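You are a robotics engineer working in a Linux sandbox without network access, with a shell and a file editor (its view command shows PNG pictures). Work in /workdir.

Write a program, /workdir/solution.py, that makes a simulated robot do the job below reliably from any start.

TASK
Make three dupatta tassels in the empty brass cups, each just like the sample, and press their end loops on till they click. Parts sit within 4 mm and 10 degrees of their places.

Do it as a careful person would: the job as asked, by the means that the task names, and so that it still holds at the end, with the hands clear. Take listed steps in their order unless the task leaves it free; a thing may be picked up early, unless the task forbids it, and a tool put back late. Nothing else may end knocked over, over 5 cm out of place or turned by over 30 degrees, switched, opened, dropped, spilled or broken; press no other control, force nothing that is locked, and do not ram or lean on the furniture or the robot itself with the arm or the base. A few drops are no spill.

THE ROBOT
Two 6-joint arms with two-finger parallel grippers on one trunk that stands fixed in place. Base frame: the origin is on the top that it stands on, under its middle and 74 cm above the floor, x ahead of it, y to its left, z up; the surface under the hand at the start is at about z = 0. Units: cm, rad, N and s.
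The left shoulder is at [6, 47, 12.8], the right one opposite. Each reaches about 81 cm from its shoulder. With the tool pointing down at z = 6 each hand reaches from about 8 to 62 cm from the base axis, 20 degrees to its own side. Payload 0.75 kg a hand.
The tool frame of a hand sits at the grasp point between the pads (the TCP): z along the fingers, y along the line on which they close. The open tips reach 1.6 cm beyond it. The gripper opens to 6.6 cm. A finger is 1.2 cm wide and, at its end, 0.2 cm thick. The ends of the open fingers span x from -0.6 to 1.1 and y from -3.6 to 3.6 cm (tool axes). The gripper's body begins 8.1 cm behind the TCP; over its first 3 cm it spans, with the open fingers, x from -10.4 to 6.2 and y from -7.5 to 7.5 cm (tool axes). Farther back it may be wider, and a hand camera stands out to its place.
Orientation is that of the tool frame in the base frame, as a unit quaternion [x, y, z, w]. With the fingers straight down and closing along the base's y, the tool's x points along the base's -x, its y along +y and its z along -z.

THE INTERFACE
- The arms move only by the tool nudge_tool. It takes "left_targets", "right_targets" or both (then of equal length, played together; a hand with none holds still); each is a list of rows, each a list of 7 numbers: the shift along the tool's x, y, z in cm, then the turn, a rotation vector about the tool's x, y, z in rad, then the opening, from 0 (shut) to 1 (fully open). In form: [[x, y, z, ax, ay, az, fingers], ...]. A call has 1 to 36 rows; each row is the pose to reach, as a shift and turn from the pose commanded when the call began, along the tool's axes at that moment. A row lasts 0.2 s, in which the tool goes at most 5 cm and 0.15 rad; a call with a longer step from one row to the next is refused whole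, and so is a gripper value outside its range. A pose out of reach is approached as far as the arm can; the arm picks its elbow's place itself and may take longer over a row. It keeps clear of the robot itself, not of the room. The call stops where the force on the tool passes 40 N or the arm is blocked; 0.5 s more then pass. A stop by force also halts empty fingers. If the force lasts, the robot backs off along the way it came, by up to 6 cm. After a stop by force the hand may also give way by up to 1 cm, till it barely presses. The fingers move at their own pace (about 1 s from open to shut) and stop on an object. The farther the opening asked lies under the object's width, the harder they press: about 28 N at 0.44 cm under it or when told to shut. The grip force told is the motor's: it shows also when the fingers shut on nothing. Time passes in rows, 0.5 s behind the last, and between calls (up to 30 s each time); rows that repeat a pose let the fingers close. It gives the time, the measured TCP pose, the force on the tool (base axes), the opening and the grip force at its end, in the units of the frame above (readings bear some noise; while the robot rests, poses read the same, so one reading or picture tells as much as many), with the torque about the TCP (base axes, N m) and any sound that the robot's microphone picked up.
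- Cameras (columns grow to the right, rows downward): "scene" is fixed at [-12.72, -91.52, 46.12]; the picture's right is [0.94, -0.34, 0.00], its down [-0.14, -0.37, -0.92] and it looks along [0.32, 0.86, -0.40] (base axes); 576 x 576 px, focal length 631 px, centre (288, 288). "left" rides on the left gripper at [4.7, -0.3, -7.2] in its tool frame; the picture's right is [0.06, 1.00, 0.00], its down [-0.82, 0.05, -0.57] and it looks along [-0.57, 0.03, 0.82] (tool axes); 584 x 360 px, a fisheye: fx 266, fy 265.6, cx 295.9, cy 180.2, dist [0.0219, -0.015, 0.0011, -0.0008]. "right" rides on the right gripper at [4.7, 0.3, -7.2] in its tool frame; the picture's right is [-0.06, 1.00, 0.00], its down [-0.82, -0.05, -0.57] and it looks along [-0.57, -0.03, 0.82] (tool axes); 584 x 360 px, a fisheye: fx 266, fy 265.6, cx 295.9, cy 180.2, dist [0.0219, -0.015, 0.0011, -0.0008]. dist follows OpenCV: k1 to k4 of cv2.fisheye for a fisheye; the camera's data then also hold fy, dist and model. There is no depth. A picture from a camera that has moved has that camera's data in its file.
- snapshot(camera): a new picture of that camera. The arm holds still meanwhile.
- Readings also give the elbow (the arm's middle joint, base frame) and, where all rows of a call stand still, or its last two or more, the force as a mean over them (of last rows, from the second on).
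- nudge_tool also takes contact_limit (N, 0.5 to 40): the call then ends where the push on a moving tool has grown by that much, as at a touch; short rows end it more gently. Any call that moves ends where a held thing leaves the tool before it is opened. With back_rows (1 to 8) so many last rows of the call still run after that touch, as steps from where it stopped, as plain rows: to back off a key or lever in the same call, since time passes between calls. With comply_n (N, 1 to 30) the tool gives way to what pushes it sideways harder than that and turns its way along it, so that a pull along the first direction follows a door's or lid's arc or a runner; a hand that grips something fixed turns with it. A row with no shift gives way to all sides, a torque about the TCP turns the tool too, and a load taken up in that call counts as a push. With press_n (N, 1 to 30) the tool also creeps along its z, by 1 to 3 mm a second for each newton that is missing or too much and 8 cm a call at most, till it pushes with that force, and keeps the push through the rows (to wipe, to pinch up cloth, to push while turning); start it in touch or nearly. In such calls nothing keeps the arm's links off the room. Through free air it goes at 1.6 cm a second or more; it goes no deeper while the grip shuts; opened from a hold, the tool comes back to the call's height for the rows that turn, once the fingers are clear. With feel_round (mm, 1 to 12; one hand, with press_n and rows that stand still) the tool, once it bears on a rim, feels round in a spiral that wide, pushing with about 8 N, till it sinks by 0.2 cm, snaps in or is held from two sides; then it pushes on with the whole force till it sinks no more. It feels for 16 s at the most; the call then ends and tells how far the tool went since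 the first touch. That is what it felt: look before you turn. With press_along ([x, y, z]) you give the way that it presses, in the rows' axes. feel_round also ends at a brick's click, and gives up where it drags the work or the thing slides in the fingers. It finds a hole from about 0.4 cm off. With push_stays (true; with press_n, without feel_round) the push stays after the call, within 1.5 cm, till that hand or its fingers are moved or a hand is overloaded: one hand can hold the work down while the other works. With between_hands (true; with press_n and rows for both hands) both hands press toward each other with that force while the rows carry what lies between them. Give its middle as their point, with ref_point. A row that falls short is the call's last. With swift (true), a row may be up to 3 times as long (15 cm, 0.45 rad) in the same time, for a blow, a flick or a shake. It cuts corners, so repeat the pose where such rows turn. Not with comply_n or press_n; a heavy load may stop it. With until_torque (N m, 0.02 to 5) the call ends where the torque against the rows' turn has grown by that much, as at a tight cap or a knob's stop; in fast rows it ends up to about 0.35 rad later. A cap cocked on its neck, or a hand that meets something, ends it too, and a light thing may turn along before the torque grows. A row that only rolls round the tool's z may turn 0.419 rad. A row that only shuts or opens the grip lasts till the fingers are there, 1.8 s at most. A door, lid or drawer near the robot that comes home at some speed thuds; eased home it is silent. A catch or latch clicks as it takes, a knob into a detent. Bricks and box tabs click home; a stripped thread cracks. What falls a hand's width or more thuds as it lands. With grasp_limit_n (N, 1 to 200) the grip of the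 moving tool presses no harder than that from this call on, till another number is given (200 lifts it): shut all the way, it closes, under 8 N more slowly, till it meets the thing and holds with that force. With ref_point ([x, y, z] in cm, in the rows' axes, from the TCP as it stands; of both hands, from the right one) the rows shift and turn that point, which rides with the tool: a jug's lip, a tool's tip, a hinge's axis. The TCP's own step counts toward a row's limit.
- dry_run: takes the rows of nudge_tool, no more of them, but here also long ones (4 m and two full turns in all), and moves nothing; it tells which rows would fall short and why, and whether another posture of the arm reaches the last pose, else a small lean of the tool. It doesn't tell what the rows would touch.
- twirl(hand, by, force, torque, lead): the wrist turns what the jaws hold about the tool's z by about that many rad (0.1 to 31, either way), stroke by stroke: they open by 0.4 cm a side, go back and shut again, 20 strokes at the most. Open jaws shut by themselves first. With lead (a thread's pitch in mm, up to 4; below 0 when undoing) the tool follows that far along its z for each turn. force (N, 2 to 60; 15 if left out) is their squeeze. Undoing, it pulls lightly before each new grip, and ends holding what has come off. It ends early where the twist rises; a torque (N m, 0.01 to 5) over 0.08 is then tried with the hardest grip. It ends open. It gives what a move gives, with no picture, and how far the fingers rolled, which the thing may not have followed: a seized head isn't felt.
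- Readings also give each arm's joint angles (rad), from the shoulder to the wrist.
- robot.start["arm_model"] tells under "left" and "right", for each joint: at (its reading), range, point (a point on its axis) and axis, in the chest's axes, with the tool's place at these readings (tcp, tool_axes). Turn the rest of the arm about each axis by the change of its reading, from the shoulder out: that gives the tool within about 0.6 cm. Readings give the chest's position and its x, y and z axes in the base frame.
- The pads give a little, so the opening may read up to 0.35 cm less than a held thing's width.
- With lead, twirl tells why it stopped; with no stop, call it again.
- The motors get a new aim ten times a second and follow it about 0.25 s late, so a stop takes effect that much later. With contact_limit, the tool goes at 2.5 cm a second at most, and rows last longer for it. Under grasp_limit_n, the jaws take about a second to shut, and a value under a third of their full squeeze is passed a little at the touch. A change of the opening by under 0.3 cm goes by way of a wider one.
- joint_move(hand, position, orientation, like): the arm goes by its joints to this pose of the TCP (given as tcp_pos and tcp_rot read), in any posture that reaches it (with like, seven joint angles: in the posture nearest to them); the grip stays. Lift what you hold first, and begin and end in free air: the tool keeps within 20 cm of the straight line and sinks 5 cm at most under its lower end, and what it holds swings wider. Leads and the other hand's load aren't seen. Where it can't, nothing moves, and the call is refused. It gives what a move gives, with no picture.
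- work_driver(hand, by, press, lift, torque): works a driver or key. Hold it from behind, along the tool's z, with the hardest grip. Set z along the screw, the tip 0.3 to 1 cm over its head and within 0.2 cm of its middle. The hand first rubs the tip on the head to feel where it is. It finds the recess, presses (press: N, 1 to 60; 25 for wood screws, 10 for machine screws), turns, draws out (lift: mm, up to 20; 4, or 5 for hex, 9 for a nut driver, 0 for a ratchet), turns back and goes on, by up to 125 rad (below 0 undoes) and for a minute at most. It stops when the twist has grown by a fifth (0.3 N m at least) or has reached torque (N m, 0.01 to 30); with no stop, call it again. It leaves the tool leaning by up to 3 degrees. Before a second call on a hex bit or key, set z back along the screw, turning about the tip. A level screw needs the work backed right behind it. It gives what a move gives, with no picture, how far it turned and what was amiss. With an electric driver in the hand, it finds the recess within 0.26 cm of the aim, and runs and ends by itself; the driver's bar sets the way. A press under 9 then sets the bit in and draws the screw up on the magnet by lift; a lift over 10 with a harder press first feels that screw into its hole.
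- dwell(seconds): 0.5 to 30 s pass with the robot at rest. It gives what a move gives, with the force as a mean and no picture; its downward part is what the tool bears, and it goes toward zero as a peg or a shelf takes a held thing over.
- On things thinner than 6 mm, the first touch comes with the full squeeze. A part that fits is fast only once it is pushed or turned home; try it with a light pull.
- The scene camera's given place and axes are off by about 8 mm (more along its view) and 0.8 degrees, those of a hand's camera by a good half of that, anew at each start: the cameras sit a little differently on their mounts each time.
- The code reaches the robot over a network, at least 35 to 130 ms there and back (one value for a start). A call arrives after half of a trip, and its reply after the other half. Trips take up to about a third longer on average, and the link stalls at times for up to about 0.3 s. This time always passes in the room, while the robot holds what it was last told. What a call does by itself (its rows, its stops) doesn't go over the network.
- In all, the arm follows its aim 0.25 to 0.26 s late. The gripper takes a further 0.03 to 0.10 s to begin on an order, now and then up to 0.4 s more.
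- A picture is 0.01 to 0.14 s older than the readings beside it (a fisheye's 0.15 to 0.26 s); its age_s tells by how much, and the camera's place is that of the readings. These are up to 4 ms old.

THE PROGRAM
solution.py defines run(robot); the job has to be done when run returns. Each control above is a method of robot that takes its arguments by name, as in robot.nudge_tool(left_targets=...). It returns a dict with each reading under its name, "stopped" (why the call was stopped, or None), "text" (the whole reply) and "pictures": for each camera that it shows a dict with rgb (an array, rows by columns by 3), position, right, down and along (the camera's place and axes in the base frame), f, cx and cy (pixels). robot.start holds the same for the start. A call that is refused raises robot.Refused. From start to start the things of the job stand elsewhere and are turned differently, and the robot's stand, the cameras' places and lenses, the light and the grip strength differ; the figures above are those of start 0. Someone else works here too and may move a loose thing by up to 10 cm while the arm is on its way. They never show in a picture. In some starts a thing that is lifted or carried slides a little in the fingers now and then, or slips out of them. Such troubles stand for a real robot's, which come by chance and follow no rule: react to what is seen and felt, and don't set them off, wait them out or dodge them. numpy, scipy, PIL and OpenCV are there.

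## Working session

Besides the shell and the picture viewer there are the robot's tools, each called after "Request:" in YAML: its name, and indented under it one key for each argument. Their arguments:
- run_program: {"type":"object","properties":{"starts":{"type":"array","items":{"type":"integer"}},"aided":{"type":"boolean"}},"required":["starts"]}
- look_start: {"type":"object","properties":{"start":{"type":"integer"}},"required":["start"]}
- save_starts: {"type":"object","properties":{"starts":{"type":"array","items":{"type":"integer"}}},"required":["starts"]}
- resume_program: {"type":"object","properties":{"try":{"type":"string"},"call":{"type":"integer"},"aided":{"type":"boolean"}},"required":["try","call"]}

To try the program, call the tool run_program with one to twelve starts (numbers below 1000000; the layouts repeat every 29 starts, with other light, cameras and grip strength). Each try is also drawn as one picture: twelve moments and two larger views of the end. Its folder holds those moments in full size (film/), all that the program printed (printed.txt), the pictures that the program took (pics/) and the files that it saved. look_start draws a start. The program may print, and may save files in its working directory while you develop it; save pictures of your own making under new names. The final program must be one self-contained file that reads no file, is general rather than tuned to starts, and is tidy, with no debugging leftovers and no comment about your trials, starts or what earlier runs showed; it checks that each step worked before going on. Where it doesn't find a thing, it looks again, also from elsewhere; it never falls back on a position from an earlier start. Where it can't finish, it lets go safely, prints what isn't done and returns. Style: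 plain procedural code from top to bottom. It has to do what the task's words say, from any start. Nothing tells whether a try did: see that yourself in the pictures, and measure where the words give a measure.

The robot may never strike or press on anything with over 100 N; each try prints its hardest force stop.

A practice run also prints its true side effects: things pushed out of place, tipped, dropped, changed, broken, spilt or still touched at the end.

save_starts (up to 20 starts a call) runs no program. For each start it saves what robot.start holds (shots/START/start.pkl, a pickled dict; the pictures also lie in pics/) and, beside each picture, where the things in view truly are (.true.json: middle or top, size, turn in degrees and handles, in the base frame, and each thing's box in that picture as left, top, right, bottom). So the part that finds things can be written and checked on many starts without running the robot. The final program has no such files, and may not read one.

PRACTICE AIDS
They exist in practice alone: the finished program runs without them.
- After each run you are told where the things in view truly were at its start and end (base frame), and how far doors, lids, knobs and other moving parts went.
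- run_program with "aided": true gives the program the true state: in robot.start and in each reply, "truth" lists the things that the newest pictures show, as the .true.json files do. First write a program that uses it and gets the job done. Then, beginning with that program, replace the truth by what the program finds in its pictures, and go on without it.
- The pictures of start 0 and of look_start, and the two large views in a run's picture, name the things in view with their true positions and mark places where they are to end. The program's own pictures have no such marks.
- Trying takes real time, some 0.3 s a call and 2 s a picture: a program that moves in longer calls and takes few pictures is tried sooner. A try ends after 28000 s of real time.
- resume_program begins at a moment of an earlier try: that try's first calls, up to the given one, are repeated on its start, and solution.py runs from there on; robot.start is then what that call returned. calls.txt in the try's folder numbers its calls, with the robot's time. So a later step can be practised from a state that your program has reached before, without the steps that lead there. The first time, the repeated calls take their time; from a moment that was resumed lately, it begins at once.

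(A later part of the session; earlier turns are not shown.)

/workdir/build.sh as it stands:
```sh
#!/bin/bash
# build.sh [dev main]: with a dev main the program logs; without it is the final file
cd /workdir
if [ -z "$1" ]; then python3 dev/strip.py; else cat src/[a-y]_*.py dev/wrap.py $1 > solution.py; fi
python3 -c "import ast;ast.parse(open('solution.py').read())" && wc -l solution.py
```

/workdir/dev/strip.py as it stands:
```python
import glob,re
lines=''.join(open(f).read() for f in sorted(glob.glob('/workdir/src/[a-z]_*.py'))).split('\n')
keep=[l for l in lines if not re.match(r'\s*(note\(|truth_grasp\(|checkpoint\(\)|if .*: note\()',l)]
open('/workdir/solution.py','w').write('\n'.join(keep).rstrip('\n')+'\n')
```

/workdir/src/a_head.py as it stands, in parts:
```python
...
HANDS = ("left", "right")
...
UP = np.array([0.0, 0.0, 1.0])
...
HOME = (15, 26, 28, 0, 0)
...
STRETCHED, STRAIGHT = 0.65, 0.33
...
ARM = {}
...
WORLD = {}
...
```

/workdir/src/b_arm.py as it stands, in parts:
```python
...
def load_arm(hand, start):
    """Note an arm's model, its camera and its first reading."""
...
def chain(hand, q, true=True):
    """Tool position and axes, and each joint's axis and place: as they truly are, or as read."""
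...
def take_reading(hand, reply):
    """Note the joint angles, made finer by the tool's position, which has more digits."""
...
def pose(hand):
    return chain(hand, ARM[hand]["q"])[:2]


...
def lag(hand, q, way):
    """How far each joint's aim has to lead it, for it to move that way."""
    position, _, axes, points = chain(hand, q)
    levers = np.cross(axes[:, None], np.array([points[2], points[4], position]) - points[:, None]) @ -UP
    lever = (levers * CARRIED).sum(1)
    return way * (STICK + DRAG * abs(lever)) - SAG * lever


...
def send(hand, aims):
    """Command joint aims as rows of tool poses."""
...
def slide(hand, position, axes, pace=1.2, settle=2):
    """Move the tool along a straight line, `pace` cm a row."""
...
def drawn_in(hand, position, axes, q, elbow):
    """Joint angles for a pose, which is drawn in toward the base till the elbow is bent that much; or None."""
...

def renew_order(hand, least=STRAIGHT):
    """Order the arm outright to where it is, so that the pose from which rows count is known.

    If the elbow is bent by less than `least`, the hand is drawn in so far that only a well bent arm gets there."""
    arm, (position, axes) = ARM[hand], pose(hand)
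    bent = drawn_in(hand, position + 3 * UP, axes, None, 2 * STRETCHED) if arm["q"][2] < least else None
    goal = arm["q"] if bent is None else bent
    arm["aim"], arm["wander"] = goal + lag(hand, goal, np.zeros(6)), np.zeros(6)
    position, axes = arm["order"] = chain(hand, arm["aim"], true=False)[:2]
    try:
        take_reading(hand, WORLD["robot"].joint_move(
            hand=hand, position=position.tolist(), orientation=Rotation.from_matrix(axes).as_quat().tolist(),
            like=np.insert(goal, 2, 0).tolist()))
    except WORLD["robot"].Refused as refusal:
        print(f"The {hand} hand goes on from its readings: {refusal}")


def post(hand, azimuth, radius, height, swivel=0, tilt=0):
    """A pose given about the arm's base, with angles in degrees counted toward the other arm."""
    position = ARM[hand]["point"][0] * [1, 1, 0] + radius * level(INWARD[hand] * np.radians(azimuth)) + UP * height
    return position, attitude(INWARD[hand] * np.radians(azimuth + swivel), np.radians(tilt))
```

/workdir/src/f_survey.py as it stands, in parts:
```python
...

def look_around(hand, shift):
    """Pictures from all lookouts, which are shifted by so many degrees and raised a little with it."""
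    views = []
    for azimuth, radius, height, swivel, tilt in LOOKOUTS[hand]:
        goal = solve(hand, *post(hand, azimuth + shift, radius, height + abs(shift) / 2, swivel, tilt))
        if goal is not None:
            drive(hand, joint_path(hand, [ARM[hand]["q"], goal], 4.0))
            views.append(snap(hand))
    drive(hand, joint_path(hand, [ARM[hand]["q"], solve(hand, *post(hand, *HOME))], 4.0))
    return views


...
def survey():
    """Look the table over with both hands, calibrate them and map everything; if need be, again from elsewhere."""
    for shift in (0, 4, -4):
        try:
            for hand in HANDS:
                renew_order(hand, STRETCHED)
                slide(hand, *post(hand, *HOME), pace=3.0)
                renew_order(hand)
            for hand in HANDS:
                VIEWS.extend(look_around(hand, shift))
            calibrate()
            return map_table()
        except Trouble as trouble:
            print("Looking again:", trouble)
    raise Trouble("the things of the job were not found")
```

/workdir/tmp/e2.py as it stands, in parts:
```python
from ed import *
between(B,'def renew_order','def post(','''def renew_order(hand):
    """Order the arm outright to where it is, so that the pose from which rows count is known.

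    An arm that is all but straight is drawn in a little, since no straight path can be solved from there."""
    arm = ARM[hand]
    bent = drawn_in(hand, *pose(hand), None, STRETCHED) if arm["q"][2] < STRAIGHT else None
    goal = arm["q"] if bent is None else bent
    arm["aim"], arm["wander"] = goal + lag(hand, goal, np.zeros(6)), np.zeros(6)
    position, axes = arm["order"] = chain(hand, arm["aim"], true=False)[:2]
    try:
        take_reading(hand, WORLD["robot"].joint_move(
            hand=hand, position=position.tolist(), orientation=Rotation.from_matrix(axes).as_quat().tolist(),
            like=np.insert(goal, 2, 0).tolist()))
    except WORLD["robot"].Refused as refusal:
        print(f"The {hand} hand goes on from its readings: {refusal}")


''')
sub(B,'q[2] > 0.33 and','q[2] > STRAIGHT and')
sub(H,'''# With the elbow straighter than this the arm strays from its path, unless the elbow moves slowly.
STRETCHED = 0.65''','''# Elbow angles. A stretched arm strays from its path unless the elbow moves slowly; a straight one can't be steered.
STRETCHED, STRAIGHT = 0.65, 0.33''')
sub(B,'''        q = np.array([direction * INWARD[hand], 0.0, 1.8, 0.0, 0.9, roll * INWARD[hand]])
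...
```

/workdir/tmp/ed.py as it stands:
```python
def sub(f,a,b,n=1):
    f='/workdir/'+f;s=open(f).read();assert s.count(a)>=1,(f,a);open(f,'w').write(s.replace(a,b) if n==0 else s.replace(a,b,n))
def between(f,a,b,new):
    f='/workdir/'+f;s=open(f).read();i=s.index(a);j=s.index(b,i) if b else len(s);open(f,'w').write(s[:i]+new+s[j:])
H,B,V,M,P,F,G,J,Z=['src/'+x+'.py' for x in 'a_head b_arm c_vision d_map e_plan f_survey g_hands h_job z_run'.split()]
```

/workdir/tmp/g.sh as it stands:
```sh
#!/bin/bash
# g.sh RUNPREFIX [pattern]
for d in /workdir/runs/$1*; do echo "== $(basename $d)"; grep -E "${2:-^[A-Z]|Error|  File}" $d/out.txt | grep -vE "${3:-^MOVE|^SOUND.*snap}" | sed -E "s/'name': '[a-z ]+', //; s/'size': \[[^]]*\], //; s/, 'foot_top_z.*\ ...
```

```bash
cd /workdir/tmp && cat > e4.py <<'E'
from ed import *
between(B,'def renew_order','def post(','''def renew_order(hand):
    """Order the arm outright to where it is, so that the pose from which rows count is known."""
    arm = ARM[hand]
    arm["aim"], arm["wander"] = arm["q"] + lag(hand, arm["q"], np.zeros(6)), np.zeros(6)
    position, axes = arm["order"] = chain(hand, arm["aim"], true=False)[:2]
    try:
        take_reading(hand, WORLD["robot"].joint_move(
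            hand=hand, position=position.tolist(), orientation=Rotation.from_matrix(axes).as_quat().tolist(),
            like=np.insert(arm["q"], 2, 0).tolist()))
    except WORLD["robot"].Refused as refusal:
        print(f"The {hand} hand goes on from its readings: {refusal}")


def bend_elbow(hand):
    """Bend a straight arm. Its elbow could go either way, but with the wrist at its stop only the right way is left."""
    arm = ARM[hand]
    flexed = np.r_[arm["q"][:4], arm["range"][4, 1], arm["q"][5]]
    bent = flexed + (STRETCHED - flexed[2]) * np.array([0, -0.55, 1, 0, 0, 0])
    send(hand, [q + lag(hand, q, np.zeros(6)) for q in (flexed, bent, bent, bent)])


''')
sub(F,'''                renew_order(hand, STRETCHED)
                slide(hand, *post(hand, *HOME), pace=3.0)
                renew_order(hand)
''','''                go_home(hand)
''')
sub(F,'''def look_around(''','''def go_home(hand):
    """Bring a hand from wherever it hovers to its place of rest."""
    renew_order(hand)
    if ARM[hand]["q"][2] < STRAIGHT:
        bend_elbow(hand)
    slide(hand, *post(hand, *HOME), pace=3.0)
    renew_order(hand)


def look_around(''')
E
python3 e4.py && cd .. && cat > dev/m13.py <<'E'
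def main(robot):
    WORLD['robot']=robot
    for h in HANDS: load_arm(h,robot.start)
    hand=min(HANDS,key=lambda h:ARM[h]['q'][2]);arm=ARM[hand]
    def show(t): print(t,arm['q'],pose(hand)[0],'aim',arm['aim'],WORLD.get('time'))
    def jm(up,e):
        p,a=pose(hand);goal=drawn_in(hand,p+up*UP,a,None,e)
        arm['aim']=goal+lag(hand,goal,np.zeros(6));p,a=arm['order']=chain(hand,arm['aim'],true=False)[:2]
        take_reading(hand,robot.joint_move(hand=hand,position=p.tolist(),orientation=Rotation.from_matrix(a).as_quat().tolist(),like=np.insert(goal,2,0).tolist()))
    if hand=='right': go_home('left')
    jm(0,STRETCHED);show('STUCK')
    try: slide(hand,*post(hand,*HOME),pace=3.0)
    except Trouble as e: print('TROUBLE',e)
    show('STUCK')
    renew_order(hand);show('RENEWED');bend_elbow(hand);show('BENT');go_home(hand);show('HOME')
E
sed -i 's/^    try: slide(hand,\*post(hand,\*HOME),pace=3.0)/    try: hand=="right" and slide(hand,*post(hand,*HOME),pace=3.0)/' dev/m13.py; ./build.sh dev/m13.py
```

```text
2400 solution.py
```

Request:
run_program:
  starts: [1015,230]
  aided: true

```text
start 1015: the program ran to its end; ended at 15 s after 6 calls; force stops 0; side effects: none; picture: runs/033_start1015/film.png
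truly, at the start (base frame, cm): silk tassel middle [12.7, 33.3, 7.2], turned -92.0 degrees; bell cap middle [37.8, -34.5, 0.8], turned 45.0 degrees; large bead middle [5.5, -12.2, 1.2], turned -20.0 degrees; pearl bead middle [24.2, -47.6, 0.8], turned 19.0 degrees; silk tassel middle [12.5, 27.5, 7.2], turned -92.0 degrees; bell cap middle [26.3, -31.9, 1.2], turned 71.0 degrees; large bead middle [38.4, -13.4, 1.2], turned 138.0 degrees; pearl bead middle [29.2, -39.7, 1.2], turned -141.0 degrees; silk tassel middle [12.3, 21.7, 7.2], turned -92.0 degrees; bell cap middle [16.3, -1.9, 0.8], turned -82.0 degrees; large bead middle [35.0, -1.9, 1.2], turned -129.0 degrees; pearl bead middle [11.3, -12.0, 0.8], turned 1.0 degrees; end loop middle [30.2, -33.0, 1.7], turned -71.0 degrees; end loop middle [33.8, -40.5, 1.7], turned -132.0 degrees; end loop middle [1.5, -16.7, 1.3], turned 129.0 degrees; spare bead middle [27.9, -21.6, 1.2], turned -90.0 degrees
truly, at the end (base frame, cm): silk tassel middle [12.7, 33.3, 7.2], turned -92.0 degrees; bell cap middle [37.8, -34.5, 0.8], turned 45.0 degrees; large bead middle [5.5, -12.2, 1.2], turned -20.0 degrees; pearl bead middle [24.2, -47.6, 0.8], turned 19.0 degrees; silk tassel middle [12.5, 27.5, 7.2], turned -92.0 degrees; bell cap middle [26.3, -31.9, 1.2], turned 71.0 degrees; large bead middle [38.4, -13.4, 1.2], turned 138.0 degrees; pearl bead middle [29.2, -39.7, 1.2], turned -141.0 degrees; silk tassel middle [12.3, 21.7, 7.2], turned -92.0 degrees; bell cap middle [16.3, -1.9, 0.8], turned -82.0 degrees; large bead middle [35.0, -1.9, 1.2], turned -129.0 degrees; pearl bead middle [11.3, -12.0, 0.8], turned 1.0 degrees; end loop middle [30.2, -33.0, 1.7], turned -71.0 degrees; end loop middle [33.8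, -40.5, 1.7], turned -132.0 degrees; end loop middle [1.5, -16.7, 1.3], turned 129.0 degrees; spare bead middle [27.9, -21.6, 1.2], turned -90.0 degrees

start 230: the program ran to its end; ended at 23 s after 10 calls; force stops 0; side effects: none; picture: runs/033_start230/film.png
truly, at the start (base frame, cm): silk tassel middle [33.9, 43.2, 7.2], turned -91.0 degrees; bell cap middle [13.2, -13.1, 0.8], turned -170.0 degrees; large bead middle [35.0, -37.4, 1.2], turned -5.0 degrees; pearl bead middle [36.6, -24.4, 1.2], turned 11.0 degrees; silk tassel middle [33.8, 37.4, 7.2], turned -91.0 degrees; bell cap middle [28.3, -8.5, 1.2], turned -89.0 degrees; large bead middle [26.3, 24.9, 1.2], turned 18.0 degrees; pearl bead middle [28.1, 3.4, 0.8], turned 122.0 degrees; silk tassel middle [33.6, 31.6, 7.2], turned -91.0 degrees; bell cap middle [26.5, 16.5, 0.8], turned -43.0 degrees; large bead middle [14.9, -33.2, 1.2], turned -76.0 degrees; pearl bead middle [12.6, -1.7, 0.8], turned 120.0 degrees; end loop middle [51.5, 4.3, 1.3], turned -29.0 degrees; end loop middle [42.9, -20.1, 1.7], turned 171.0 degrees; end loop middle [32.2, 15.5, 1.3], turned -104.0 degrees; spare bead middle [34.9, -10.0, 1.6], turned -87.0 degrees
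truly, at the end (base frame, cm): silk tassel middle [33.9, 43.2, 7.2], turned -91.0 degrees; bell cap middle [13.2, -13.1, 0.8], turned -170.0 degrees; large bead middle [35.0, -37.4, 1.2], turned -5.0 degrees; pearl bead middle [36.6, -24.4, 1.2], turned 11.0 degrees; silk tassel middle [33.8, 37.4, 7.2], turned -91.0 degrees; bell cap middle [28.3, -8.5, 1.2], turned -89.0 degrees; large bead middle [26.3, 24.9, 1.2], turned 18.0 degrees; pearl bead middle [28.1, 3.4, 0.8], turned 122.0 degrees; silk tassel middle [33.6, 31.6, 7.2], turned -91.0 degrees; bell cap middle [26.5, 16.5, 0.8], turned -43.0 degrees; large bead middle [14.9, -33.2, 1.2], turned -76.0 degrees; pearl bead middle [12.6, -1.7, 0.8], turned 120.0 degrees; end loop middle [51.5, 4.3, 1.3], turned -29.0 degrees; end loop middle [42.9, -20.1, 1.7], turned 171.0 degrees; end loop middle [32.2, 15.5, 1.3], turned -104.0 degrees; tassel stand middle [33.8, 37.4, 1.2], turned -91.0 degrees
```

```bash
cd /workdir && P=$(ls runs | tail -1 | cut -c1-3); W=160 tmp/g.sh $P
```

```text
== 033_start1015
STUCK [ 1.12 0.92 0.03 -0. 2.2 1.12] [28.68 0.48 23.52] aim [ 1.12 0.58 0.67 -0. 1.87 1.12] 1.4
STUCK [ 1.12 0.92 0.03 -0. 2.2 1.12] [28.68 0.48 23.52] aim [ 1.12 0.58 0.67 -0. 1.87 1.12] 1.4
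RENEWED [ 1.12 0.92 0.03 -0. 2.21 1.12] [28.6 0.59 23.55] aim [ 1.12 0.9 0.03 -0. 2.2 1.12] 2.5
BENT [1.12 0.6 0.65 0. 2.19 1.12] [25.42 7.13 24.55] aim [ 1.12 0.56 0.64 -0. 2.2 1.12] 10.2
HOME [ 0.27 -0.31 1.73 -0. 1.73 0. ] [31.15 40.26 27.87] aim [ 0.27 -0.32 1.72 -0. 1.73 0. ] 15.3
END t 15.3 calls 6 pics 0 cpu 1
== 033_start230
STUCK [0.98 0.95 0.03 0.01 2.21 0.98] [34.79 -3.96 22.12] aim [0.98 0.61 0.67 0. 1.86 0.98] 4.7
STOPPED 5 stopped in row 20 (right hand): the arm was blocked
TROUBLE the right hand was stopped: stopped in row 20 (right hand): the arm was blocked
STUCK [ 0.72 0.84 0.03 -0. 2.21 0.57] [ 43.93 -13.89 28.08] aim [ 0.72 0.84 0.03 -0. 2.21 0.57] 9.9
RENEWED [ 0.72 0.81 0.05 -0. 2.2 0.57] [ 43.75 -14.08 28.9 ] aim [ 0.72 0.81 0.02 -0. 2.21 0.57] 11.1
BENT [ 0.72 0.5 0.65 -0. 2.19 0.57] [ 38.38 -18.76 29.02] aim [ 0.72 0.46 0.64 -0. 2.2 0.57] 18.9
HOME [ 0.26 -0.32 1.73 -0. 1.73 0.01] [ 31.06 -40.23 27.99] aim [ 0.26 -0.33 1.72 -0. 1.73 0.01] 23.1
END t 23.1 calls 10 pics 0 cpu 1
```

```bash
cd /workdir && ./build.sh && python3 dev/lint.py && cp solution.py tmp/final_v2.py && cp -r src tmp/src_v11 && diff tmp/final_v1.py solution.py
```

```text
2305 solution.py
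unused top: ['run']
axes_of undefined {'columns'}
[]
111,112c111,112
< # With the elbow straighter than this the arm strays from its path, unless the elbow moves slowly.
< STRETCHED = 0.65
---
> # Elbow angles. A stretched arm strays from its path unless the elbow moves slowly; a straight one can't be steered.
> STRETCHED, STRAIGHT = 0.65, 0.33
254a255
>     q = np.r_[q[:2], max(q[2], STRAIGHT), q[3:]]
260c261
<             return q if inside and q[2] > 0.33 and q[4] > 0.15 else None
---
>             return q if inside and q[2] > STRAIGHT and q[4] > 0.15 else None
421a423,430
> def bend_elbow(hand):
>     """Bend a straight arm. Its elbow could go either way, but with the wrist at its stop only the right way is left."""
>     arm = ARM[hand]
>     flexed = np.r_[arm["q"][:4], arm["range"][4, 1], arm["q"][5]]
>     bent = flexed + (STRETCHED - flexed[2]) * np.array([0, -0.55, 1, 0, 0, 0])
>     send(hand, [q + lag(hand, q, np.zeros(6)) for q in (flexed, bent, bent, bent)])
> 
> 
1367a1377,1385
> def go_home(hand):
>     """Bring a hand from wherever it hovers to its place of rest."""
>     renew_order(hand)
>     if ARM[hand]["q"][2] < STRAIGHT:
>         bend_elbow(hand)
>     slide(hand, *post(hand, *HOME), pace=3.0)
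>     renew_order(hand)
> 
> 
1424,1426d1441
<     for hand in HANDS:
<         slide(hand, *post(hand, *HOME), pace=3.0)
<         renew_order(hand)
1428a1444,1445
>             for hand in HANDS:
>                 go_home(hand)
```

Request:
run_program:
  starts: [230,1015,300,301,302,303,304,305,306,307,308,309]

```text
start 230: the program ran to its end; ended at 770 s after 554 calls; force stops 0; side effects: none; picture: runs/034_start230/film.png
truly, at the start (base frame, cm): silk tassel middle [33.9, 43.2, 7.2], turned -91.0 degrees; bell cap middle [13.2, -13.1, 0.8], turned -170.0 degrees; large bead middle [35.0, -37.4, 1.2], turned -5.0 degrees; pearl bead middle [36.6, -24.4, 1.2], turned 11.0 degrees; silk tassel middle [33.8, 37.4, 7.2], turned -91.0 degrees; bell cap middle [28.3, -8.5, 1.2], turned -89.0 degrees; large bead middle [26.3, 24.9, 1.2], turned 18.0 degrees; pearl bead middle [28.1, 3.4, 0.8], turned 122.0 degrees; silk tassel middle [33.6, 31.6, 7.2], turned -91.0 degrees; bell cap middle [26.5, 16.5, 0.8], turned -43.0 degrees; large bead middle [14.9, -33.2, 1.2], turned -76.0 degrees; pearl bead middle [12.6, -1.7, 0.8], turned 120.0 degrees; end loop middle [51.5, 4.3, 1.3], turned -29.0 degrees; end loop middle [42.9, -20.1, 1.7], turned 171.0 degrees; end loop middle [32.2, 15.5, 1.3], turned -104.0 degrees; spare bead middle [34.9, -10.0, 1.6], turned -87.0 degrees
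truly, at the end (base frame, cm): silk tassel middle [37.5, 3.0, 8.2], turned -127.0 degrees; bell cap middle [37.4, 2.9, 9.2], turned 169.0 degrees; large bead middle [37.6, 2.9, 11.2], turned 37.0 degrees; pearl bead middle [37.6, 3.0, 13.1], turned 34.0 degrees; silk tassel middle [37.6, 9.9, 8.2], turned -123.0 degrees; bell cap middle [37.4, 17.0, 9.2], turned -98.0 degrees; large bead middle [37.4, 17.0, 11.2], turned 22.0 degrees; pearl bead middle [37.6, 10.0, 13.1], turned 136.0 degrees; silk tassel middle [37.4, 17.0, 8.2], turned -106.0 degrees; bell cap middle [37.6, 9.9, 9.2], turned -38.0 degrees; large bead middle [37.6, 10.0, 11.2], turned -138.0 degrees; pearl bead middle [37.4, 17.0, 13.1], turned -157.0 degrees; end loop middle [37.4, 17.0, 15.2], turned -87.0 degrees; end loop middle [37.5, 3.0, 15.2], turned -88.0 degrees; end loop middle [37.6, 9.9, 15.2], turned -92.0 degrees; tassel stand middle [33.6, 37.4, 1.2], turned -91.0 degrees
Tassel 1 is done.
Tassel 2 is done.
Tassel 3 is done.

start 1015: the program ran to its end; ended at 732 s after 518 calls; force stops 0; side effects: none; picture: runs/034_start1015/film.png
truly, at the start (base frame, cm): silk tassel middle [12.7, 33.3, 7.2], turned -92.0 degrees; bell cap middle [37.8, -34.5, 0.8], turned 45.0 degrees; large bead middle [5.5, -12.2, 1.2], turned -20.0 degrees; pearl bead middle [24.2, -47.6, 0.8], turned 19.0 degrees; silk tassel middle [12.5, 27.5, 7.2], turned -92.0 degrees; bell cap middle [26.3, -31.9, 1.2], turned 71.0 degrees; large bead middle [38.4, -13.4, 1.2], turned 138.0 degrees; pearl bead middle [29.2, -39.7, 1.2], turned -141.0 degrees; silk tassel middle [12.3, 21.7, 7.2], turned -92.0 degrees; bell cap middle [16.3, -1.9, 0.8], turned -82.0 degrees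; large bead middle [35.0, -1.9, 1.2], turned -129.0 degrees; pearl bead middle [11.3, -12.0, 0.8], turned 1.0 degrees; end loop middle [30.2, -33.0, 1.7], turned -71.0 degrees; end loop middle [33.8, -40.5, 1.7], turned -132.0 degrees; end loop middle [1.5, -16.7, 1.3], turned 129.0 degrees; spare bead middle [27.9, -21.6, 1.2], turned -90.0 degrees
truly, at the end (base frame, cm): silk tassel middle [27.4, -7.0, 8.2], turned -94.0 degrees; bell cap middle [27.5, -7.0, 9.2], turned 114.0 degrees; large bead middle [27.5, 0.0, 11.2], turned -45.0 degrees; pearl bead middle [27.5, 7.1, 13.1], turned -22.0 degrees; silk tassel middle [27.5, 0.0, 8.2], turned -82.0 degrees; bell cap middle [27.4, 0.0, 9.2], turned 100.0 degrees; large bead middle [27.5, -7.0, 11.2], turned 153.0 degrees; pearl bead middle [27.5, -7.0, 13.1], turned -7.0 degrees; silk tassel middle [27.5, 7.0, 8.2], turned -77.0 degrees; bell cap middle [27.4, 7.0, 9.2], turned -59.0 degrees; large bead middle [27.4, 7.0, 11.2], turned -72.0 degrees; pearl bead middle [27.5, 0.1, 13.1], turned -16.0 degrees; end loop middle [27.5, 0.0, 15.2], turned -88.0 degrees; end loop middle [27.4, -7.0, 15.2], turned -91.0 degrees; end loop middle [27.5, 7.0, 15.2], turned 92.0 degrees; ball of yarn middle [53.1, -44.5, 10.5], turned -73.0 degrees
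Setback: a cap is not where it was
Tassel 1 is done.
Tassel 2 is done.
Tassel 3 is done.

start 300: the program ran to its end; ended at 672 s after 501 calls; force stops 0; side effects: none; picture: runs/034_start300/film.png
truly, at the start (base frame, cm): silk tassel middle [22.6, 36.0, 7.2], turned -118.0 degrees; bell cap middle [22.0, -4.8, 0.8], turned 104.0 degrees; large bead middle [3.9, -15.9, 1.2], turned 79.0 degrees; pearl bead middle [39.8, -24.4, 1.2], turned 107.0 degrees; silk tassel middle [19.9, 30.9, 7.2], turned -118.0 degrees; bell cap middle [47.6, -11.4, 0.8], turned -93.0 degrees; large bead middle [22.8, -24.1, 1.6], turned 98.0 degrees; pearl bead middle [41.1, 8.0, 0.8], turned -76.0 degrees; silk tassel middle [17.2, 25.8, 7.2], turned -118.0 degrees; bell cap middle [38.6, 1.6, 0.8], turned 177.0 degrees; large bead middle [17.4, -8.1, 1.2], turned -10.0 degrees; pearl bead middle [48.8, -6.7, 0.8], turned -53.0 degrees; end loop middle [38.4, -29.5, 1.7], turned 165.0 degrees; end loop middle [35.2, -41.7, 1.3], turned 7.0 degrees; end loop middle [21.0, 8.5, 1.3], turned 146.0 degrees; spare bead middle [32.9, -16.6, 1.2], turned -90.0 degrees
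truly, at the end (base frame, cm): silk tassel middle [32.5, -2.0, 8.2], turned -141.0 degrees; bell cap middle [32.4, 4.9, 9.2], turned 99.0 degrees; large bead middle [32.5, 5.0, 11.2], turned 47.0 degrees; pearl bead middle [32.6, -2.0, 13.1], turned 163.0 degrees; silk tassel middle [32.5, 4.9, 8.2], turned -128.0 degrees; bell cap middle [32.4, -2.0, 9.2], turned -74.0 degrees; large bead middle [32.6, -1.9, 11.2], turned 133.0 degrees; pearl bead middle [32.4, 12.0, 13.1], turned -52.0 degrees; silk tassel middle [32.5, 12.0, 8.2], turned -109.0 degrees; bell cap middle [32.4, 12.1, 9.2], turned -96.0 degrees; large bead middle [32.4, 12.1, 11.2], turned 14.0 degrees; pearl bead middle [32.5, 4.9, 13.1], turned -32.0 degrees; end loop middle [32.5, -2.0, 15.2], turned -99.0 degrees; end loop middle [32.5, 4.9, 15.2], turned 90.0 degrees; end loop middle [32.5, 12.0, 15.2], turned 87.0 degrees; spare bead middle [23.3, -33.4, 1.6], turned -90.0 degrees
Tassel 1 is done.
Tassel 2 is done.
Tassel 3 is done.

start 301: the program ran to its end; ended at 795 s after 602 calls; force stops 0; side effects: none; picture: runs/034_start301/film.png
truly, at the start (base frame, cm): silk tassel middle [23.6, 31.7, 7.2], turned -89.0 degrees; bell cap middle [30.2, -10.8, 0.8], turned -52.0 degrees; large bead middle [39.6, -46.3, 1.2], turned 160.0 degrees; pearl bead middle [53.1, -12.6, 0.8], turned -111.0 degrees; silk tassel middle [23.7, 25.9, 7.2], turned -89.0 degrees; bell cap middle [47.7, 2.3, 0.8], turned 2.0 degrees; large bead middle [17.9, -36.4, 1.2], turned 126.0 degrees; pearl bead middle [49.8, -8.2, 0.8], turned -128.0 degrees; silk tassel middle [23.9, 20.1, 7.2], turned -89.0 degrees; bell cap middle [9.0, -17.6, 0.8], turned -152.0 degrees; large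 bead middle [26.6, -26.5, 1.6], turned -112.0 degrees; pearl bead middle [22.2, -48.2, 0.8], turned 9.0 degrees; end loop middle [47.7, -32.9, 1.3], turned 25.0 degrees; end loop middle [48.6, -39.1, 1.3], turned -122.0 degrees; end loop middle [40.0, -32.3, 1.7], turned 57.0 degrees; spare bead middle [28.3, -38.4, 1.6], turned -90.0 degrees
truly, at the end (base frame, cm): silk tassel middle [37.5, -7.0, 8.2], turned -107.0 degrees; bell cap middle [37.5, -7.1, 9.2], turned -56.0 degrees; large bead middle [37.5, 7.0, 11.2], turned -173.0 degrees; pearl bead middle [37.5, -7.1, 13.1], turned -95.0 degrees; silk tassel middle [37.5, 0.0, 8.2], turned -96.0 degrees; bell cap middle [37.5, 7.0, 9.2], turned -5.0 degrees; large bead middle [37.6, -7.0, 11.2], turned -148.0 degrees; pearl bead middle [37.5, 0.1, 13.1], turned -111.0 degrees; silk tassel middle [37.5, 7.0, 8.2], turned -85.0 degrees; bell cap middle [37.5, -0.1, 9.2], turned -168.0 degrees; large bead middle [37.5, 0.0, 11.2], turned -56.0 degrees; pearl bead middle [37.4, 7.0, 13.1], turned -35.0 degrees; end loop middle [37.5, -7.0, 15.2], turned 88.0 degrees; end loop middle [37.5, 7.0, 15.2], turned -92.0 degrees; end loop middle [37.5, 0.0, 15.2], turned 88.0 degrees; spare bead middle [28.3, -38.4, 1.6], turned -90.0 degrees
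Setback: a cap is not where it was
Tassel 1 is done.
Tassel 2 is done.
Tassel 3 is done.

start 302: the program ran to its end; ended at 784 s after 583 calls; force stops 0; side effects: none; picture: runs/034_start302/film.png
truly, at the start (base frame, cm): silk tassel middle [26.4, 34.0, 7.2], turned -86.0 degrees; bell cap middle [42.4, -38.0, 0.8], turned -24.0 degrees; large bead middle [52.8, -7.1, 1.2], turned -68.0 degrees; pearl bead middle [19.8, -36.0, 0.8], turned -9.0 degrees; silk tassel middle [26.8, 28.2, 7.2], turned -86.0 degrees; bell cap middle [58.0, -4.2, 0.8], turned 147.0 degrees; large bead middle [8.6, -9.9, 1.2], turned 135.0 degrees; pearl bead middle [24.6, 7.4, 0.8], turned 52.0 degrees; silk tassel middle [27.2, 22.4, 7.2], turned -86.0 degrees; bell cap middle [46.9, 7.8, 0.8], turned -9.0 degrees; large bead middle [27.1, -1.4, 1.2], turned 110.0 degrees; pearl bead middle [27.0, -12.4, 1.2], turned 108.0 degrees; end loop middle [43.8, 1.7, 1.3], turned 83.0 degrees; end loop middle [35.4, -28.9, 1.7], turned 81.0 degrees; end loop middle [29.7, 9.9, 1.3], turned -61.0 degrees; spare bead middle [33.1, -11.6, 1.6], turned -90.0 degrees
truly, at the end (base frame, cm): silk tassel middle [37.5, 3.0, 8.2], turned -96.0 degrees; bell cap middle [37.4, 2.9, 9.2], turned 14.0 degrees; large bead middle [37.6, 3.0, 11.2], turned -50.0 degrees; pearl bead middle [37.6, 9.9, 13.1], turned -100.0 degrees; silk tassel middle [37.6, 10.0, 8.2], turned -104.0 degrees; bell cap middle [37.6, 10.1, 9.2], turned 157.0 degrees; large bead middle [37.5, 9.9, 11.2], turned 162.0 degrees; pearl bead middle [37.6, 16.9, 13.1], turned 74.0 degrees; silk tassel middle [37.5, 17.0, 8.2], turned -80.0 degrees; bell cap middle [37.5, 17.0, 9.2], turned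 -7.0 degrees; large bead middle [37.6, 16.9, 11.2], turned 134.0 degrees; pearl bead middle [37.6, 2.9, 13.1], turned 147.0 degrees; end loop middle [37.5, 17.0, 15.2], turned 93.0 degrees; end loop middle [37.5, 3.0, 15.2], turned 92.0 degrees; end loop middle [37.6, 10.0, 15.2], turned -86.0 degrees; spare bead middle [28.3, -28.4, 1.6], turned -90.0 degrees
Tassel 1 is done.
Tassel 2 is done.
Tassel 3 is done.

start 303: the program ran to its end; ended at 709 s after 529 calls; force stops 0; side effects: none; picture: runs/034_start303/film.png
truly, at the start (base frame, cm): silk tassel middle [17.1, 31.5, 7.2], turned -95.0 degrees; bell cap middle [49.5, -11.6, 0.8], turned -57.0 degrees; large bead middle [27.3, -34.9, 1.6], turned 146.0 degrees; pearl bead middle [12.9, -15.7, 0.8], turned -127.0 degrees; silk tassel middle [16.6, 25.7, 7.2], turned -95.0 degrees; bell cap middle [38.2, -16.0, 0.8], turned -79.0 degrees; large bead middle [13.7, 8.4, 1.2], turned -125.0 degrees; pearl bead middle [50.8, -16.7, 0.8], turned 61.0 degrees; silk tassel middle [16.1, 19.9, 7.2], turned -95.0 degrees; bell cap middle [11.4, -4.4, 0.8], turned 138.0 degrees; large bead middle [16.5, -22.6, 1.6], turned 13.0 degrees; pearl bead middle [33.9, -7.1, 0.8], turned -126.0 degrees; end loop middle [33.4, -30.9, 1.7], turned -84.0 degrees; end loop middle [31.9, -45.4, 1.3], turned 132.0 degrees; end loop middle [17.8, -8.6, 1.3], turned -52.0 degrees; spare bead middle [27.9, -21.6, 1.2], turned -90.0 degrees
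truly, at the end (base frame, cm): silk tassel middle [27.4, -7.0, 8.2], turned -111.0 degrees; bell cap middle [27.5, 7.0, 9.2], turned -20.0 degrees; large bead middle [27.5, 0.1, 11.2], turned -177.0 degrees; pearl bead middle [27.5, 7.1, 13.1], turned -106.0 degrees; silk tassel middle [27.5, 0.0, 8.2], turned -98.0 degrees; bell cap middle [27.4, -7.1, 9.2], turned -63.0 degrees; large bead middle [27.5, 7.1, 11.2], turned -109.0 degrees; pearl bead middle [27.4, 0.1, 13.1], turned 92.0 degrees; silk tassel middle [27.5, 7.0, 8.2], turned -86.0 degrees; bell cap middle [27.4, 0.1, 9.2], turned 120.0 degrees; large bead middle [27.5, -7.0, 11.2], turned 69.0 degrees; pearl bead middle [27.5, -7.0, 13.1], turned -105.0 degrees; end loop middle [27.4, -7.0, 15.2], turned -92.0 degrees; end loop middle [27.5, 0.0, 15.2], turned -92.0 degrees; end loop middle [27.5, 7.0, 15.2], turned -90.0 degrees; ball of yarn middle [53.1, -44.5, 10.5], turned -73.0 degrees
Setback: a cap is not where it was
Tassel 1 is done.
Tassel 2 is done.
Tassel 3 is done.

start 304: the program ran to its end; ended at 767 s after 562 calls; force stops 0; side effects: none; picture: runs/034_start304/film.png
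truly, at the start (base frame, cm): silk tassel middle [21.0, 21.0, 7.2], turned -112.0 degrees; bell cap middle [32.6, -51.2, 0.8], turned 39.0 degrees; large bead middle [29.9, -28.1, 1.6], turned -78.0 degrees; pearl bead middle [34.6, -38.5, 1.2], turned -50.0 degrees; silk tassel middle [18.8, 15.6, 7.2], turned -112.0 degrees; bell cap middle [13.1, -11.3, 0.8], turned 25.0 degrees; large bead middle [41.3, -9.4, 1.2], turned -163.0 degrees; silk tassel middle [16.7, 10.3, 7.2], turned -112.0 degrees; bell cap middle [31.1, -46.1, 0.8], turned 152.0 degrees; large bead middle [43.1, -42.5, 1.2], turned 77.0 degrees; pearl bead middle [42.2, -3.9, 0.8], turned -103.0 degrees; end loop middle [33.6, -32.2, 1.7], turned 69.0 degrees; end loop middle [41.2, -50.0, 1.3], turned -76.0 degrees; end loop middle [21.2, -4.3, 1.3], turned -155.0 degrees; ball of yarn middle [58.1, -44.4, 10.5], turned -73.0 degrees; ball of yarn middle [53.1, -36.9, 4.7], turned -97.0 degrees
truly, at the end (base frame, cm): silk tassel middle [32.5, -0.1, 8.2], turned -111.0 degrees; bell cap middle [32.5, -0.1, 9.2], turned 123.0 degrees; large bead middle [32.4, 0.0, 11.2], turned -57.0 degrees; pearl bead middle [32.4, -7.0, 13.1], turned -9.0 degrees; silk tassel middle [32.5, 7.0, 8.2], turned -103.0 degrees; bell cap middle [32.5, 7.0, 9.2], turned -161.0 degrees; large bead middle [32.5, -6.9, 11.2], turned 178.0 degrees; pearl bead middle [32.4, -0.1, 13.1], turned -159.0 degrees; silk tassel middle [32.5, -7.0, 8.2], turned -136.0 degrees; bell cap middle [32.4, -7.1, 9.2], turned 162.0 degrees; large bead middle [32.5, 7.0, 11.2], turned 163.0 degrees; pearl bead middle [32.5, 7.0, 13.1], turned -61.0 degrees; end loop middle [32.5, -7.0, 15.2], turned 92.0 degrees; end loop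 middle [32.5, -0.1, 15.2], turned -93.0 degrees; end loop middle [32.5, 7.0, 15.2], turned -92.0 degrees; spare bead middle [23.3, -38.4, 1.6], turned -90.0 degrees
Setback: the left hand was stopped: stopped in row 16 (left hand): the held thing left the tool; the commanded pose is now the measured one
Tassel 1 is done.
Tassel 2 is done.
Tassel 3 is done.

start 305: the program ran to its end; ended at 801 s after 562 calls; force stops 0; side effects: none; picture: runs/034_start305/film.png
truly, at the start (base frame, cm): silk tassel middle [22.0, 32.5, 7.2], turned -65.0 degrees; bell cap middle [22.6, -38.2, 0.8], turned -25.0 degrees; large bead middle [27.2, -3.2, 1.2], turned -109.0 degrees; pearl bead middle [40.4, -21.7, 1.2], turned -133.0 degrees; silk tassel middle [24.5, 27.3, 7.2], turned -65.0 degrees; bell cap middle [52.8, 4.1, 0.8], turned 105.0 degrees; large bead middle [30.9, 3.3, 1.2], turned 148.0 degrees; pearl bead middle [12.3, -11.6, 0.8], turned -82.0 degrees; silk tassel middle [26.9, 22.1, 7.2], turned -65.0 degrees; bell cap middle [37.0, 24.3, 0.8], turned 165.0 degrees; large bead middle [29.7, -35.6, 1.2], turned 23.0 degrees; pearl bead middle [28.8, -19.4, 1.2], turned 53.0 degrees; end loop middle [42.6, -27.4, 1.7], turned -15.0 degrees; end loop middle [41.7, -35.4, 1.3], turned -78.0 degrees; end loop middle [25.1, 11.7, 1.3], turned 52.0 degrees; spare bead middle [33.1, -11.6, 1.6], turned -90.0 degrees
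truly, at the end (base frame, cm): silk tassel middle [37.5, 3.0, 8.2], turned -76.0 degrees; bell cap middle [37.5, 3.0, 9.2], turned 115.0 degrees; large bead middle [37.5, 10.0, 11.2], turned -92.0 degrees; pearl bead middle [37.4, 10.0, 13.1], turned -78.0 degrees; silk tassel middle [37.4, 10.0, 8.2], turned -66.0 degrees; bell cap middle [37.5, 10.0, 9.2], turned 105.0 degrees; large bead middle [37.6, 17.0, 11.2], turned 150.0 degrees; pearl bead middle [37.6, 17.0, 13.1], turned -42.0 degrees; silk tassel middle [37.5, 17.1, 8.2], turned -58.0 degrees; bell cap middle [37.5, 17.1, 9.2], turned -157.0 degrees; large bead middle [37.5, 3.1, 11.2], turned 10.0 degrees; pearl bead middle [37.5, 3.1, 13.1], turned 62.0 degrees; end loop middle [37.5, 3.0, 15.2], turned 90.0 degrees; end loop middle [37.4, 10.0, 15.2], turned -93.0 degrees; end loop middle [37.5, 17.1, 15.2], turned 91.0 degrees; spare bead middle [28.3, -28.4, 1.6], turned -90.0 degrees
Setback: a loop is not where it was
Setback: a loop is not where it was
Tassel 1 is done.
Tassel 2 is done.
Tassel 3 is done.

start 306: the program ran to its end; ended at 705 s after 528 calls; force stops 0; side effects: none; picture: runs/034_start306/film.png
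truly, at the start (base frame, cm): silk tassel middle [8.0, 31.5, 7.2], turned -104.0 degrees; bell cap middle [6.1, -32.1, 0.8], turned 108.0 degrees; large bead middle [3.6, -16.7, 1.2], turned -103.0 degrees; pearl bead middle [12.1, -9.6, 0.8], turned -173.0 degrees; silk tassel middle [6.7, 25.9, 7.2], turned -104.0 degrees; bell cap middle [15.6, -22.5, 1.2], turned 8.0 degrees; large bead middle [25.6, -28.1, 1.6], turned -175.0 degrees; pearl bead middle [29.7, 1.6, 0.8], turned 77.0 degrees; silk tassel middle [5.3, 20.2, 7.2], turned -104.0 degrees; bell cap middle [34.7, -19.5, 0.8], turned 98.0 degrees; large bead middle [26.2, -47.6, 1.2], turned 100.0 degrees; pearl bead middle [26.8, -10.6, 0.8], turned -126.0 degrees; end loop middle [27.1, -32.3, 1.7], turned 58.0 degrees; end loop middle [31.9, -45.8, 1.3], turned -125.0 degrees; end loop middle [31.8, -5.7, 1.3], turned -123.0 degrees; spare bead middle [24.6, -21.6, 1.2], turned -90.0 degrees
truly, at the end (base frame, cm): silk tassel middle [22.5, -7.1, 8.2], turned -93.0 degrees; bell cap middle [22.4, -0.1, 9.2], turned 166.0 degrees; large bead middle [22.5, -7.0, 11.2], turned -131.0 degrees; pearl bead middle [22.4, 7.0, 13.1], turned 155.0 degrees; silk tassel middle [22.5, -0.1, 8.2], turned -86.0 degrees; bell cap middle [22.5, 6.9, 9.2], turned 27.0 degrees; large bead middle [22.5, 7.1, 11.2], turned -175.0 degrees; pearl bead middle [22.4, -0.1, 13.1], turned 23.0 degrees; silk tassel middle [22.5, 7.0, 8.2], turned -82.0 degrees; bell cap middle [22.4, -7.0, 9.2], turned 167.0 degrees; large bead middle [22.5, 0.0, 11.2], turned 178.0 degrees; pearl bead middle [22.4, -7.0, 13.1], turned 152.0 degrees; end loop middle [22.5, 7.0, 15.2], turned 89.0 degrees; end loop middle [22.5,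 -0.1, 15.2], turned -89.0 degrees; end loop middle [22.5, -7.1, 15.2], turned -91.0 degrees; ball of yarn middle [48.1, -44.5, 10.5], turned -73.0 degrees
Tassel 1 is done.
Tassel 2 is done.
Tassel 3 is done.

start 307: the program ran to its end; ended at 702 s after 528 calls; force stops 0; side effects: none; picture: runs/034_start307/film.png
truly, at the start (base frame, cm): silk tassel middle [18.2, 26.3, 7.2], turned -67.0 degrees; bell cap middle [10.5, -29.7, 0.8], turned 127.0 degrees; large bead middle [27.7, -30.4, 1.6], turned -119.0 degrees; pearl bead middle [23.2, -3.6, 0.8], turned -171.0 degrees; silk tassel middle [20.5, 21.0, 7.2], turned -67.0 degrees; bell cap middle [23.4, 2.9, 0.8], turned -81.0 degrees; large bead middle [40.1, 6.1, 1.2], turned 179.0 degrees; pearl bead middle [44.3, -1.3, 0.8], turned -146.0 degrees; silk tassel middle [22.8, 15.6, 7.2], turned -67.0 degrees; bell cap middle [51.0, -8.3, 0.8], turned 55.0 degrees; large bead middle [22.3, -22.6, 1.6], turned -45.0 degrees; pearl bead middle [28.4, -34.9, 1.2], turned 25.0 degrees; end loop middle [37.8, -31.4, 1.7], turned 165.0 degrees; end loop middle [31.0, -42.1, 1.3], turned 49.0 degrees; end loop middle [22.3, -27.7, 1.7], turned -14.0 degrees; spare bead middle [32.9, -16.6, 1.2], turned -90.0 degrees
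truly, at the end (base frame, cm): silk tassel middle [32.5, -2.1, 8.2], turned -73.0 degrees; bell cap middle [32.5, -2.0, 9.2], turned 149.0 degrees; large bead middle [32.4, 5.0, 11.2], turned -108.0 degrees; pearl bead middle [32.5, -2.0, 13.1], turned -177.0 degrees; silk tassel middle [32.4, 5.0, 8.2], turned -67.0 degrees; bell cap middle [32.5, 11.9, 9.2], turned -65.0 degrees; large bead middle [32.5, 12.0, 11.2], turned -108.0 degrees; pearl bead middle [32.5, 11.9, 13.1], turned -146.0 degrees; silk tassel middle [32.5, 12.0, 8.2], turned -58.0 degrees; bell cap middle [32.5, 4.9, 9.2], turned 77.0 degrees; large bead middle [32.5, -2.0, 11.2], turned -38.0 degrees; pearl bead middle [32.5, 5.0, 13.1], turned 1.0 degrees; end loop middle [32.4, 5.0, 15.2], turned -86.0 degrees; end loop middle [32.5, -2.1, 15.2], turned 89.0 degrees; end loop middle [32.5, 12.0, 15.2], turned -86.0 degrees; spare bead middle [23.3, -33.4, 1.6], turned -90.0 degrees
Tassel 1 is done.
Tassel 2 is done.
Tassel 3 is done.

start 308: the program ran to its end; ended at 779 s after 550 calls; force stops 0; side effects: none; picture: runs/034_start308/film.png
truly, at the start (base frame, cm): silk tassel middle [21.2, 32.4, 7.2], turned -87.0 degrees; bell cap middle [42.9, -49.8, 0.8], turned -20.0 degrees; large bead middle [28.9, -21.4, 1.6], turned -88.0 degrees; pearl bead middle [7.0, -20.6, 0.8], turned 163.0 degrees; silk tassel middle [21.5, 26.7, 7.2], turned -87.0 degrees; bell cap middle [26.4, -3.0, 0.8], turned -70.0 degrees; large bead middle [51.8, -7.5, 1.2], turned 22.0 degrees; pearl bead middle [12.7, -12.3, 0.8], turned 80.0 degrees; silk tassel middle [21.8, 20.9, 7.2], turned -87.0 degrees; bell cap middle [25.5, 2.0, 0.8], turned -4.0 degrees; large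 bead middle [43.5, -4.3, 1.2], turned -166.0 degrees; pearl bead middle [30.3, -9.5, 0.8], turned -170.0 degrees; end loop middle [37.7, -32.6, 1.7], turned -55.0 degrees; end loop middle [22.9, -48.9, 1.3], turned 22.0 degrees; end loop middle [27.2, -27.5, 1.7], turned -132.0 degrees; spare bead middle [33.1, -21.6, 1.6], turned -90.0 degrees
truly, at the end (base frame, cm): silk tassel middle [37.6, -7.0, 8.2], turned -103.0 degrees; bell cap middle [37.6, -7.0, 9.2], turned 36.0 degrees; large bead middle [37.6, 7.1, 11.2], turned -76.0 degrees; pearl bead middle [37.6, 0.1, 13.1], turned 131.0 degrees; silk tassel middle [37.5, 0.1, 8.2], turned -91.0 degrees; bell cap middle [37.6, 0.1, 9.2], turned -79.0 degrees; large bead middle [37.5, 0.0, 11.2], turned 38.0 degrees; pearl bead middle [37.6, 7.1, 13.1], turned 110.0 degrees; silk tassel middle [37.5, 7.1, 8.2], turned -80.0 degrees; bell cap middle [37.4, 7.0, 9.2], turned 10.0 degrees; large bead middle [37.6, -7.0, 11.2], turned 106.0 degrees; pearl bead middle [37.6, -7.0, 13.1], turned -177.0 degrees; end loop middle [37.6, -7.0, 15.2], turned -91.0 degrees; end loop middle [37.5, 7.1, 15.2], turned 89.0 degrees; end loop middle [37.5, 0.1, 15.2], turned -89.0 degrees; spare bead middle [28.3, -38.4, 1.6], turned -90.0 degrees
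Setback: the fingers did not close on the bead
Tassel 1 is done.
Tassel 2 is done.
Tassel 3 is done.

start 309: the program ran to its end; ended at 858 s after 669 calls; force stops 0; side effects: none; picture: runs/034_start309/film.png
truly, at the start (base frame, cm): silk tassel middle [32.6, 43.1, 7.2], turned -120.0 degrees; bell cap middle [50.8, -4.6, 0.8], turned 22.0 degrees; large bead middle [13.4, -2.9, 1.2], turned 32.0 degrees; pearl bead middle [36.9, -37.6, 0.8], turned 156.0 degrees; silk tassel middle [29.8, 38.1, 7.2], turned -120.0 degrees; bell cap middle [7.9, -26.1, 0.8], turned 73.0 degrees; large bead middle [15.3, 4.7, 1.2], turned -157.0 degrees; pearl bead middle [25.6, -30.3, 1.2], turned 84.0 degrees; silk tassel middle [26.9, 33.1, 7.2], turned -120.0 degrees; bell cap middle [38.2, 8.9, 0.8], turned 159.0 degrees; large bead middle [15.6, 13.5, 1.2], turned -62.0 degrees; pearl bead middle [38.3, -30.3, 0.8], turned -167.0 degrees; end loop middle [34.3, -20.8, 1.7], turned -13.0 degrees; end loop middle [33.8, -34.0, 1.3], turned -171.0 degrees; end loop middle [11.0, -8.5, 1.3], turned -155.0 degrees; spare bead middle [27.9, -11.6, 1.2], turned -90.0 degrees
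truly, at the end (base frame, cm): silk tassel middle [27.5, 17.1, 8.2], turned -164.0 degrees; bell cap middle [27.5, 17.0, 9.2], turned 18.0 degrees; large bead middle [27.5, 3.1, 11.2], turned 4.0 degrees; pearl bead middle [27.5, 17.0, 13.1], turned -92.0 degrees; silk tassel middle [27.5, 10.0, 8.2], turned -175.0 degrees; bell cap middle [27.5, 3.0, 9.2], turned 84.0 degrees; large bead middle [27.5, 10.0, 11.2], turned -153.0 degrees; pearl bead middle [27.5, 3.1, 13.1], turned 65.0 degrees; silk tassel middle [27.5, 3.0, 8.2], turned -179.0 degrees; bell cap middle [27.4, 10.0, 9.2], turned 150.0 degrees; large bead middle [27.5, 17.1, 11.2], turned -41.0 degrees; pearl bead middle [27.5, 10.1, 13.1], turned -95.0 degrees; end loop middle [27.5, 10.0, 15.2], turned 87.0 degrees; end loop middle [27.5, 3.0, 15.2], turned -89.0 degrees; end loop middle [27.5, 17.1, 15.2], turned -87.0 degrees; tassel stand middle [29.7, 38.1, 1.2], turned -120.0 degrees
Setback: the pearl does not go onto the pin
Tassel 1 is done.
Tassel 2 is done.
Tassel 3 is done.
```

```bash
cd /workdir; ls runs | tail -15; cmp solution.py tmp/final_v2.py && echo same; cat runs/034_start304/printed.txt | tail -40
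```

```text
032_start230
033_start1015
033_start230
034_start1015
034_start230
034_start300
034_start301
034_start302
034_start303
034_start304
034_start305
034_start306
034_start307
034_start308
034_start309
same
Setback: the left hand was stopped: stopped in row 16 (left hand): the held thing left the tool; the commanded pose is now the measured one
Tassel 1 is done.
Tassel 2 is done.
Tassel 3 is done.
```

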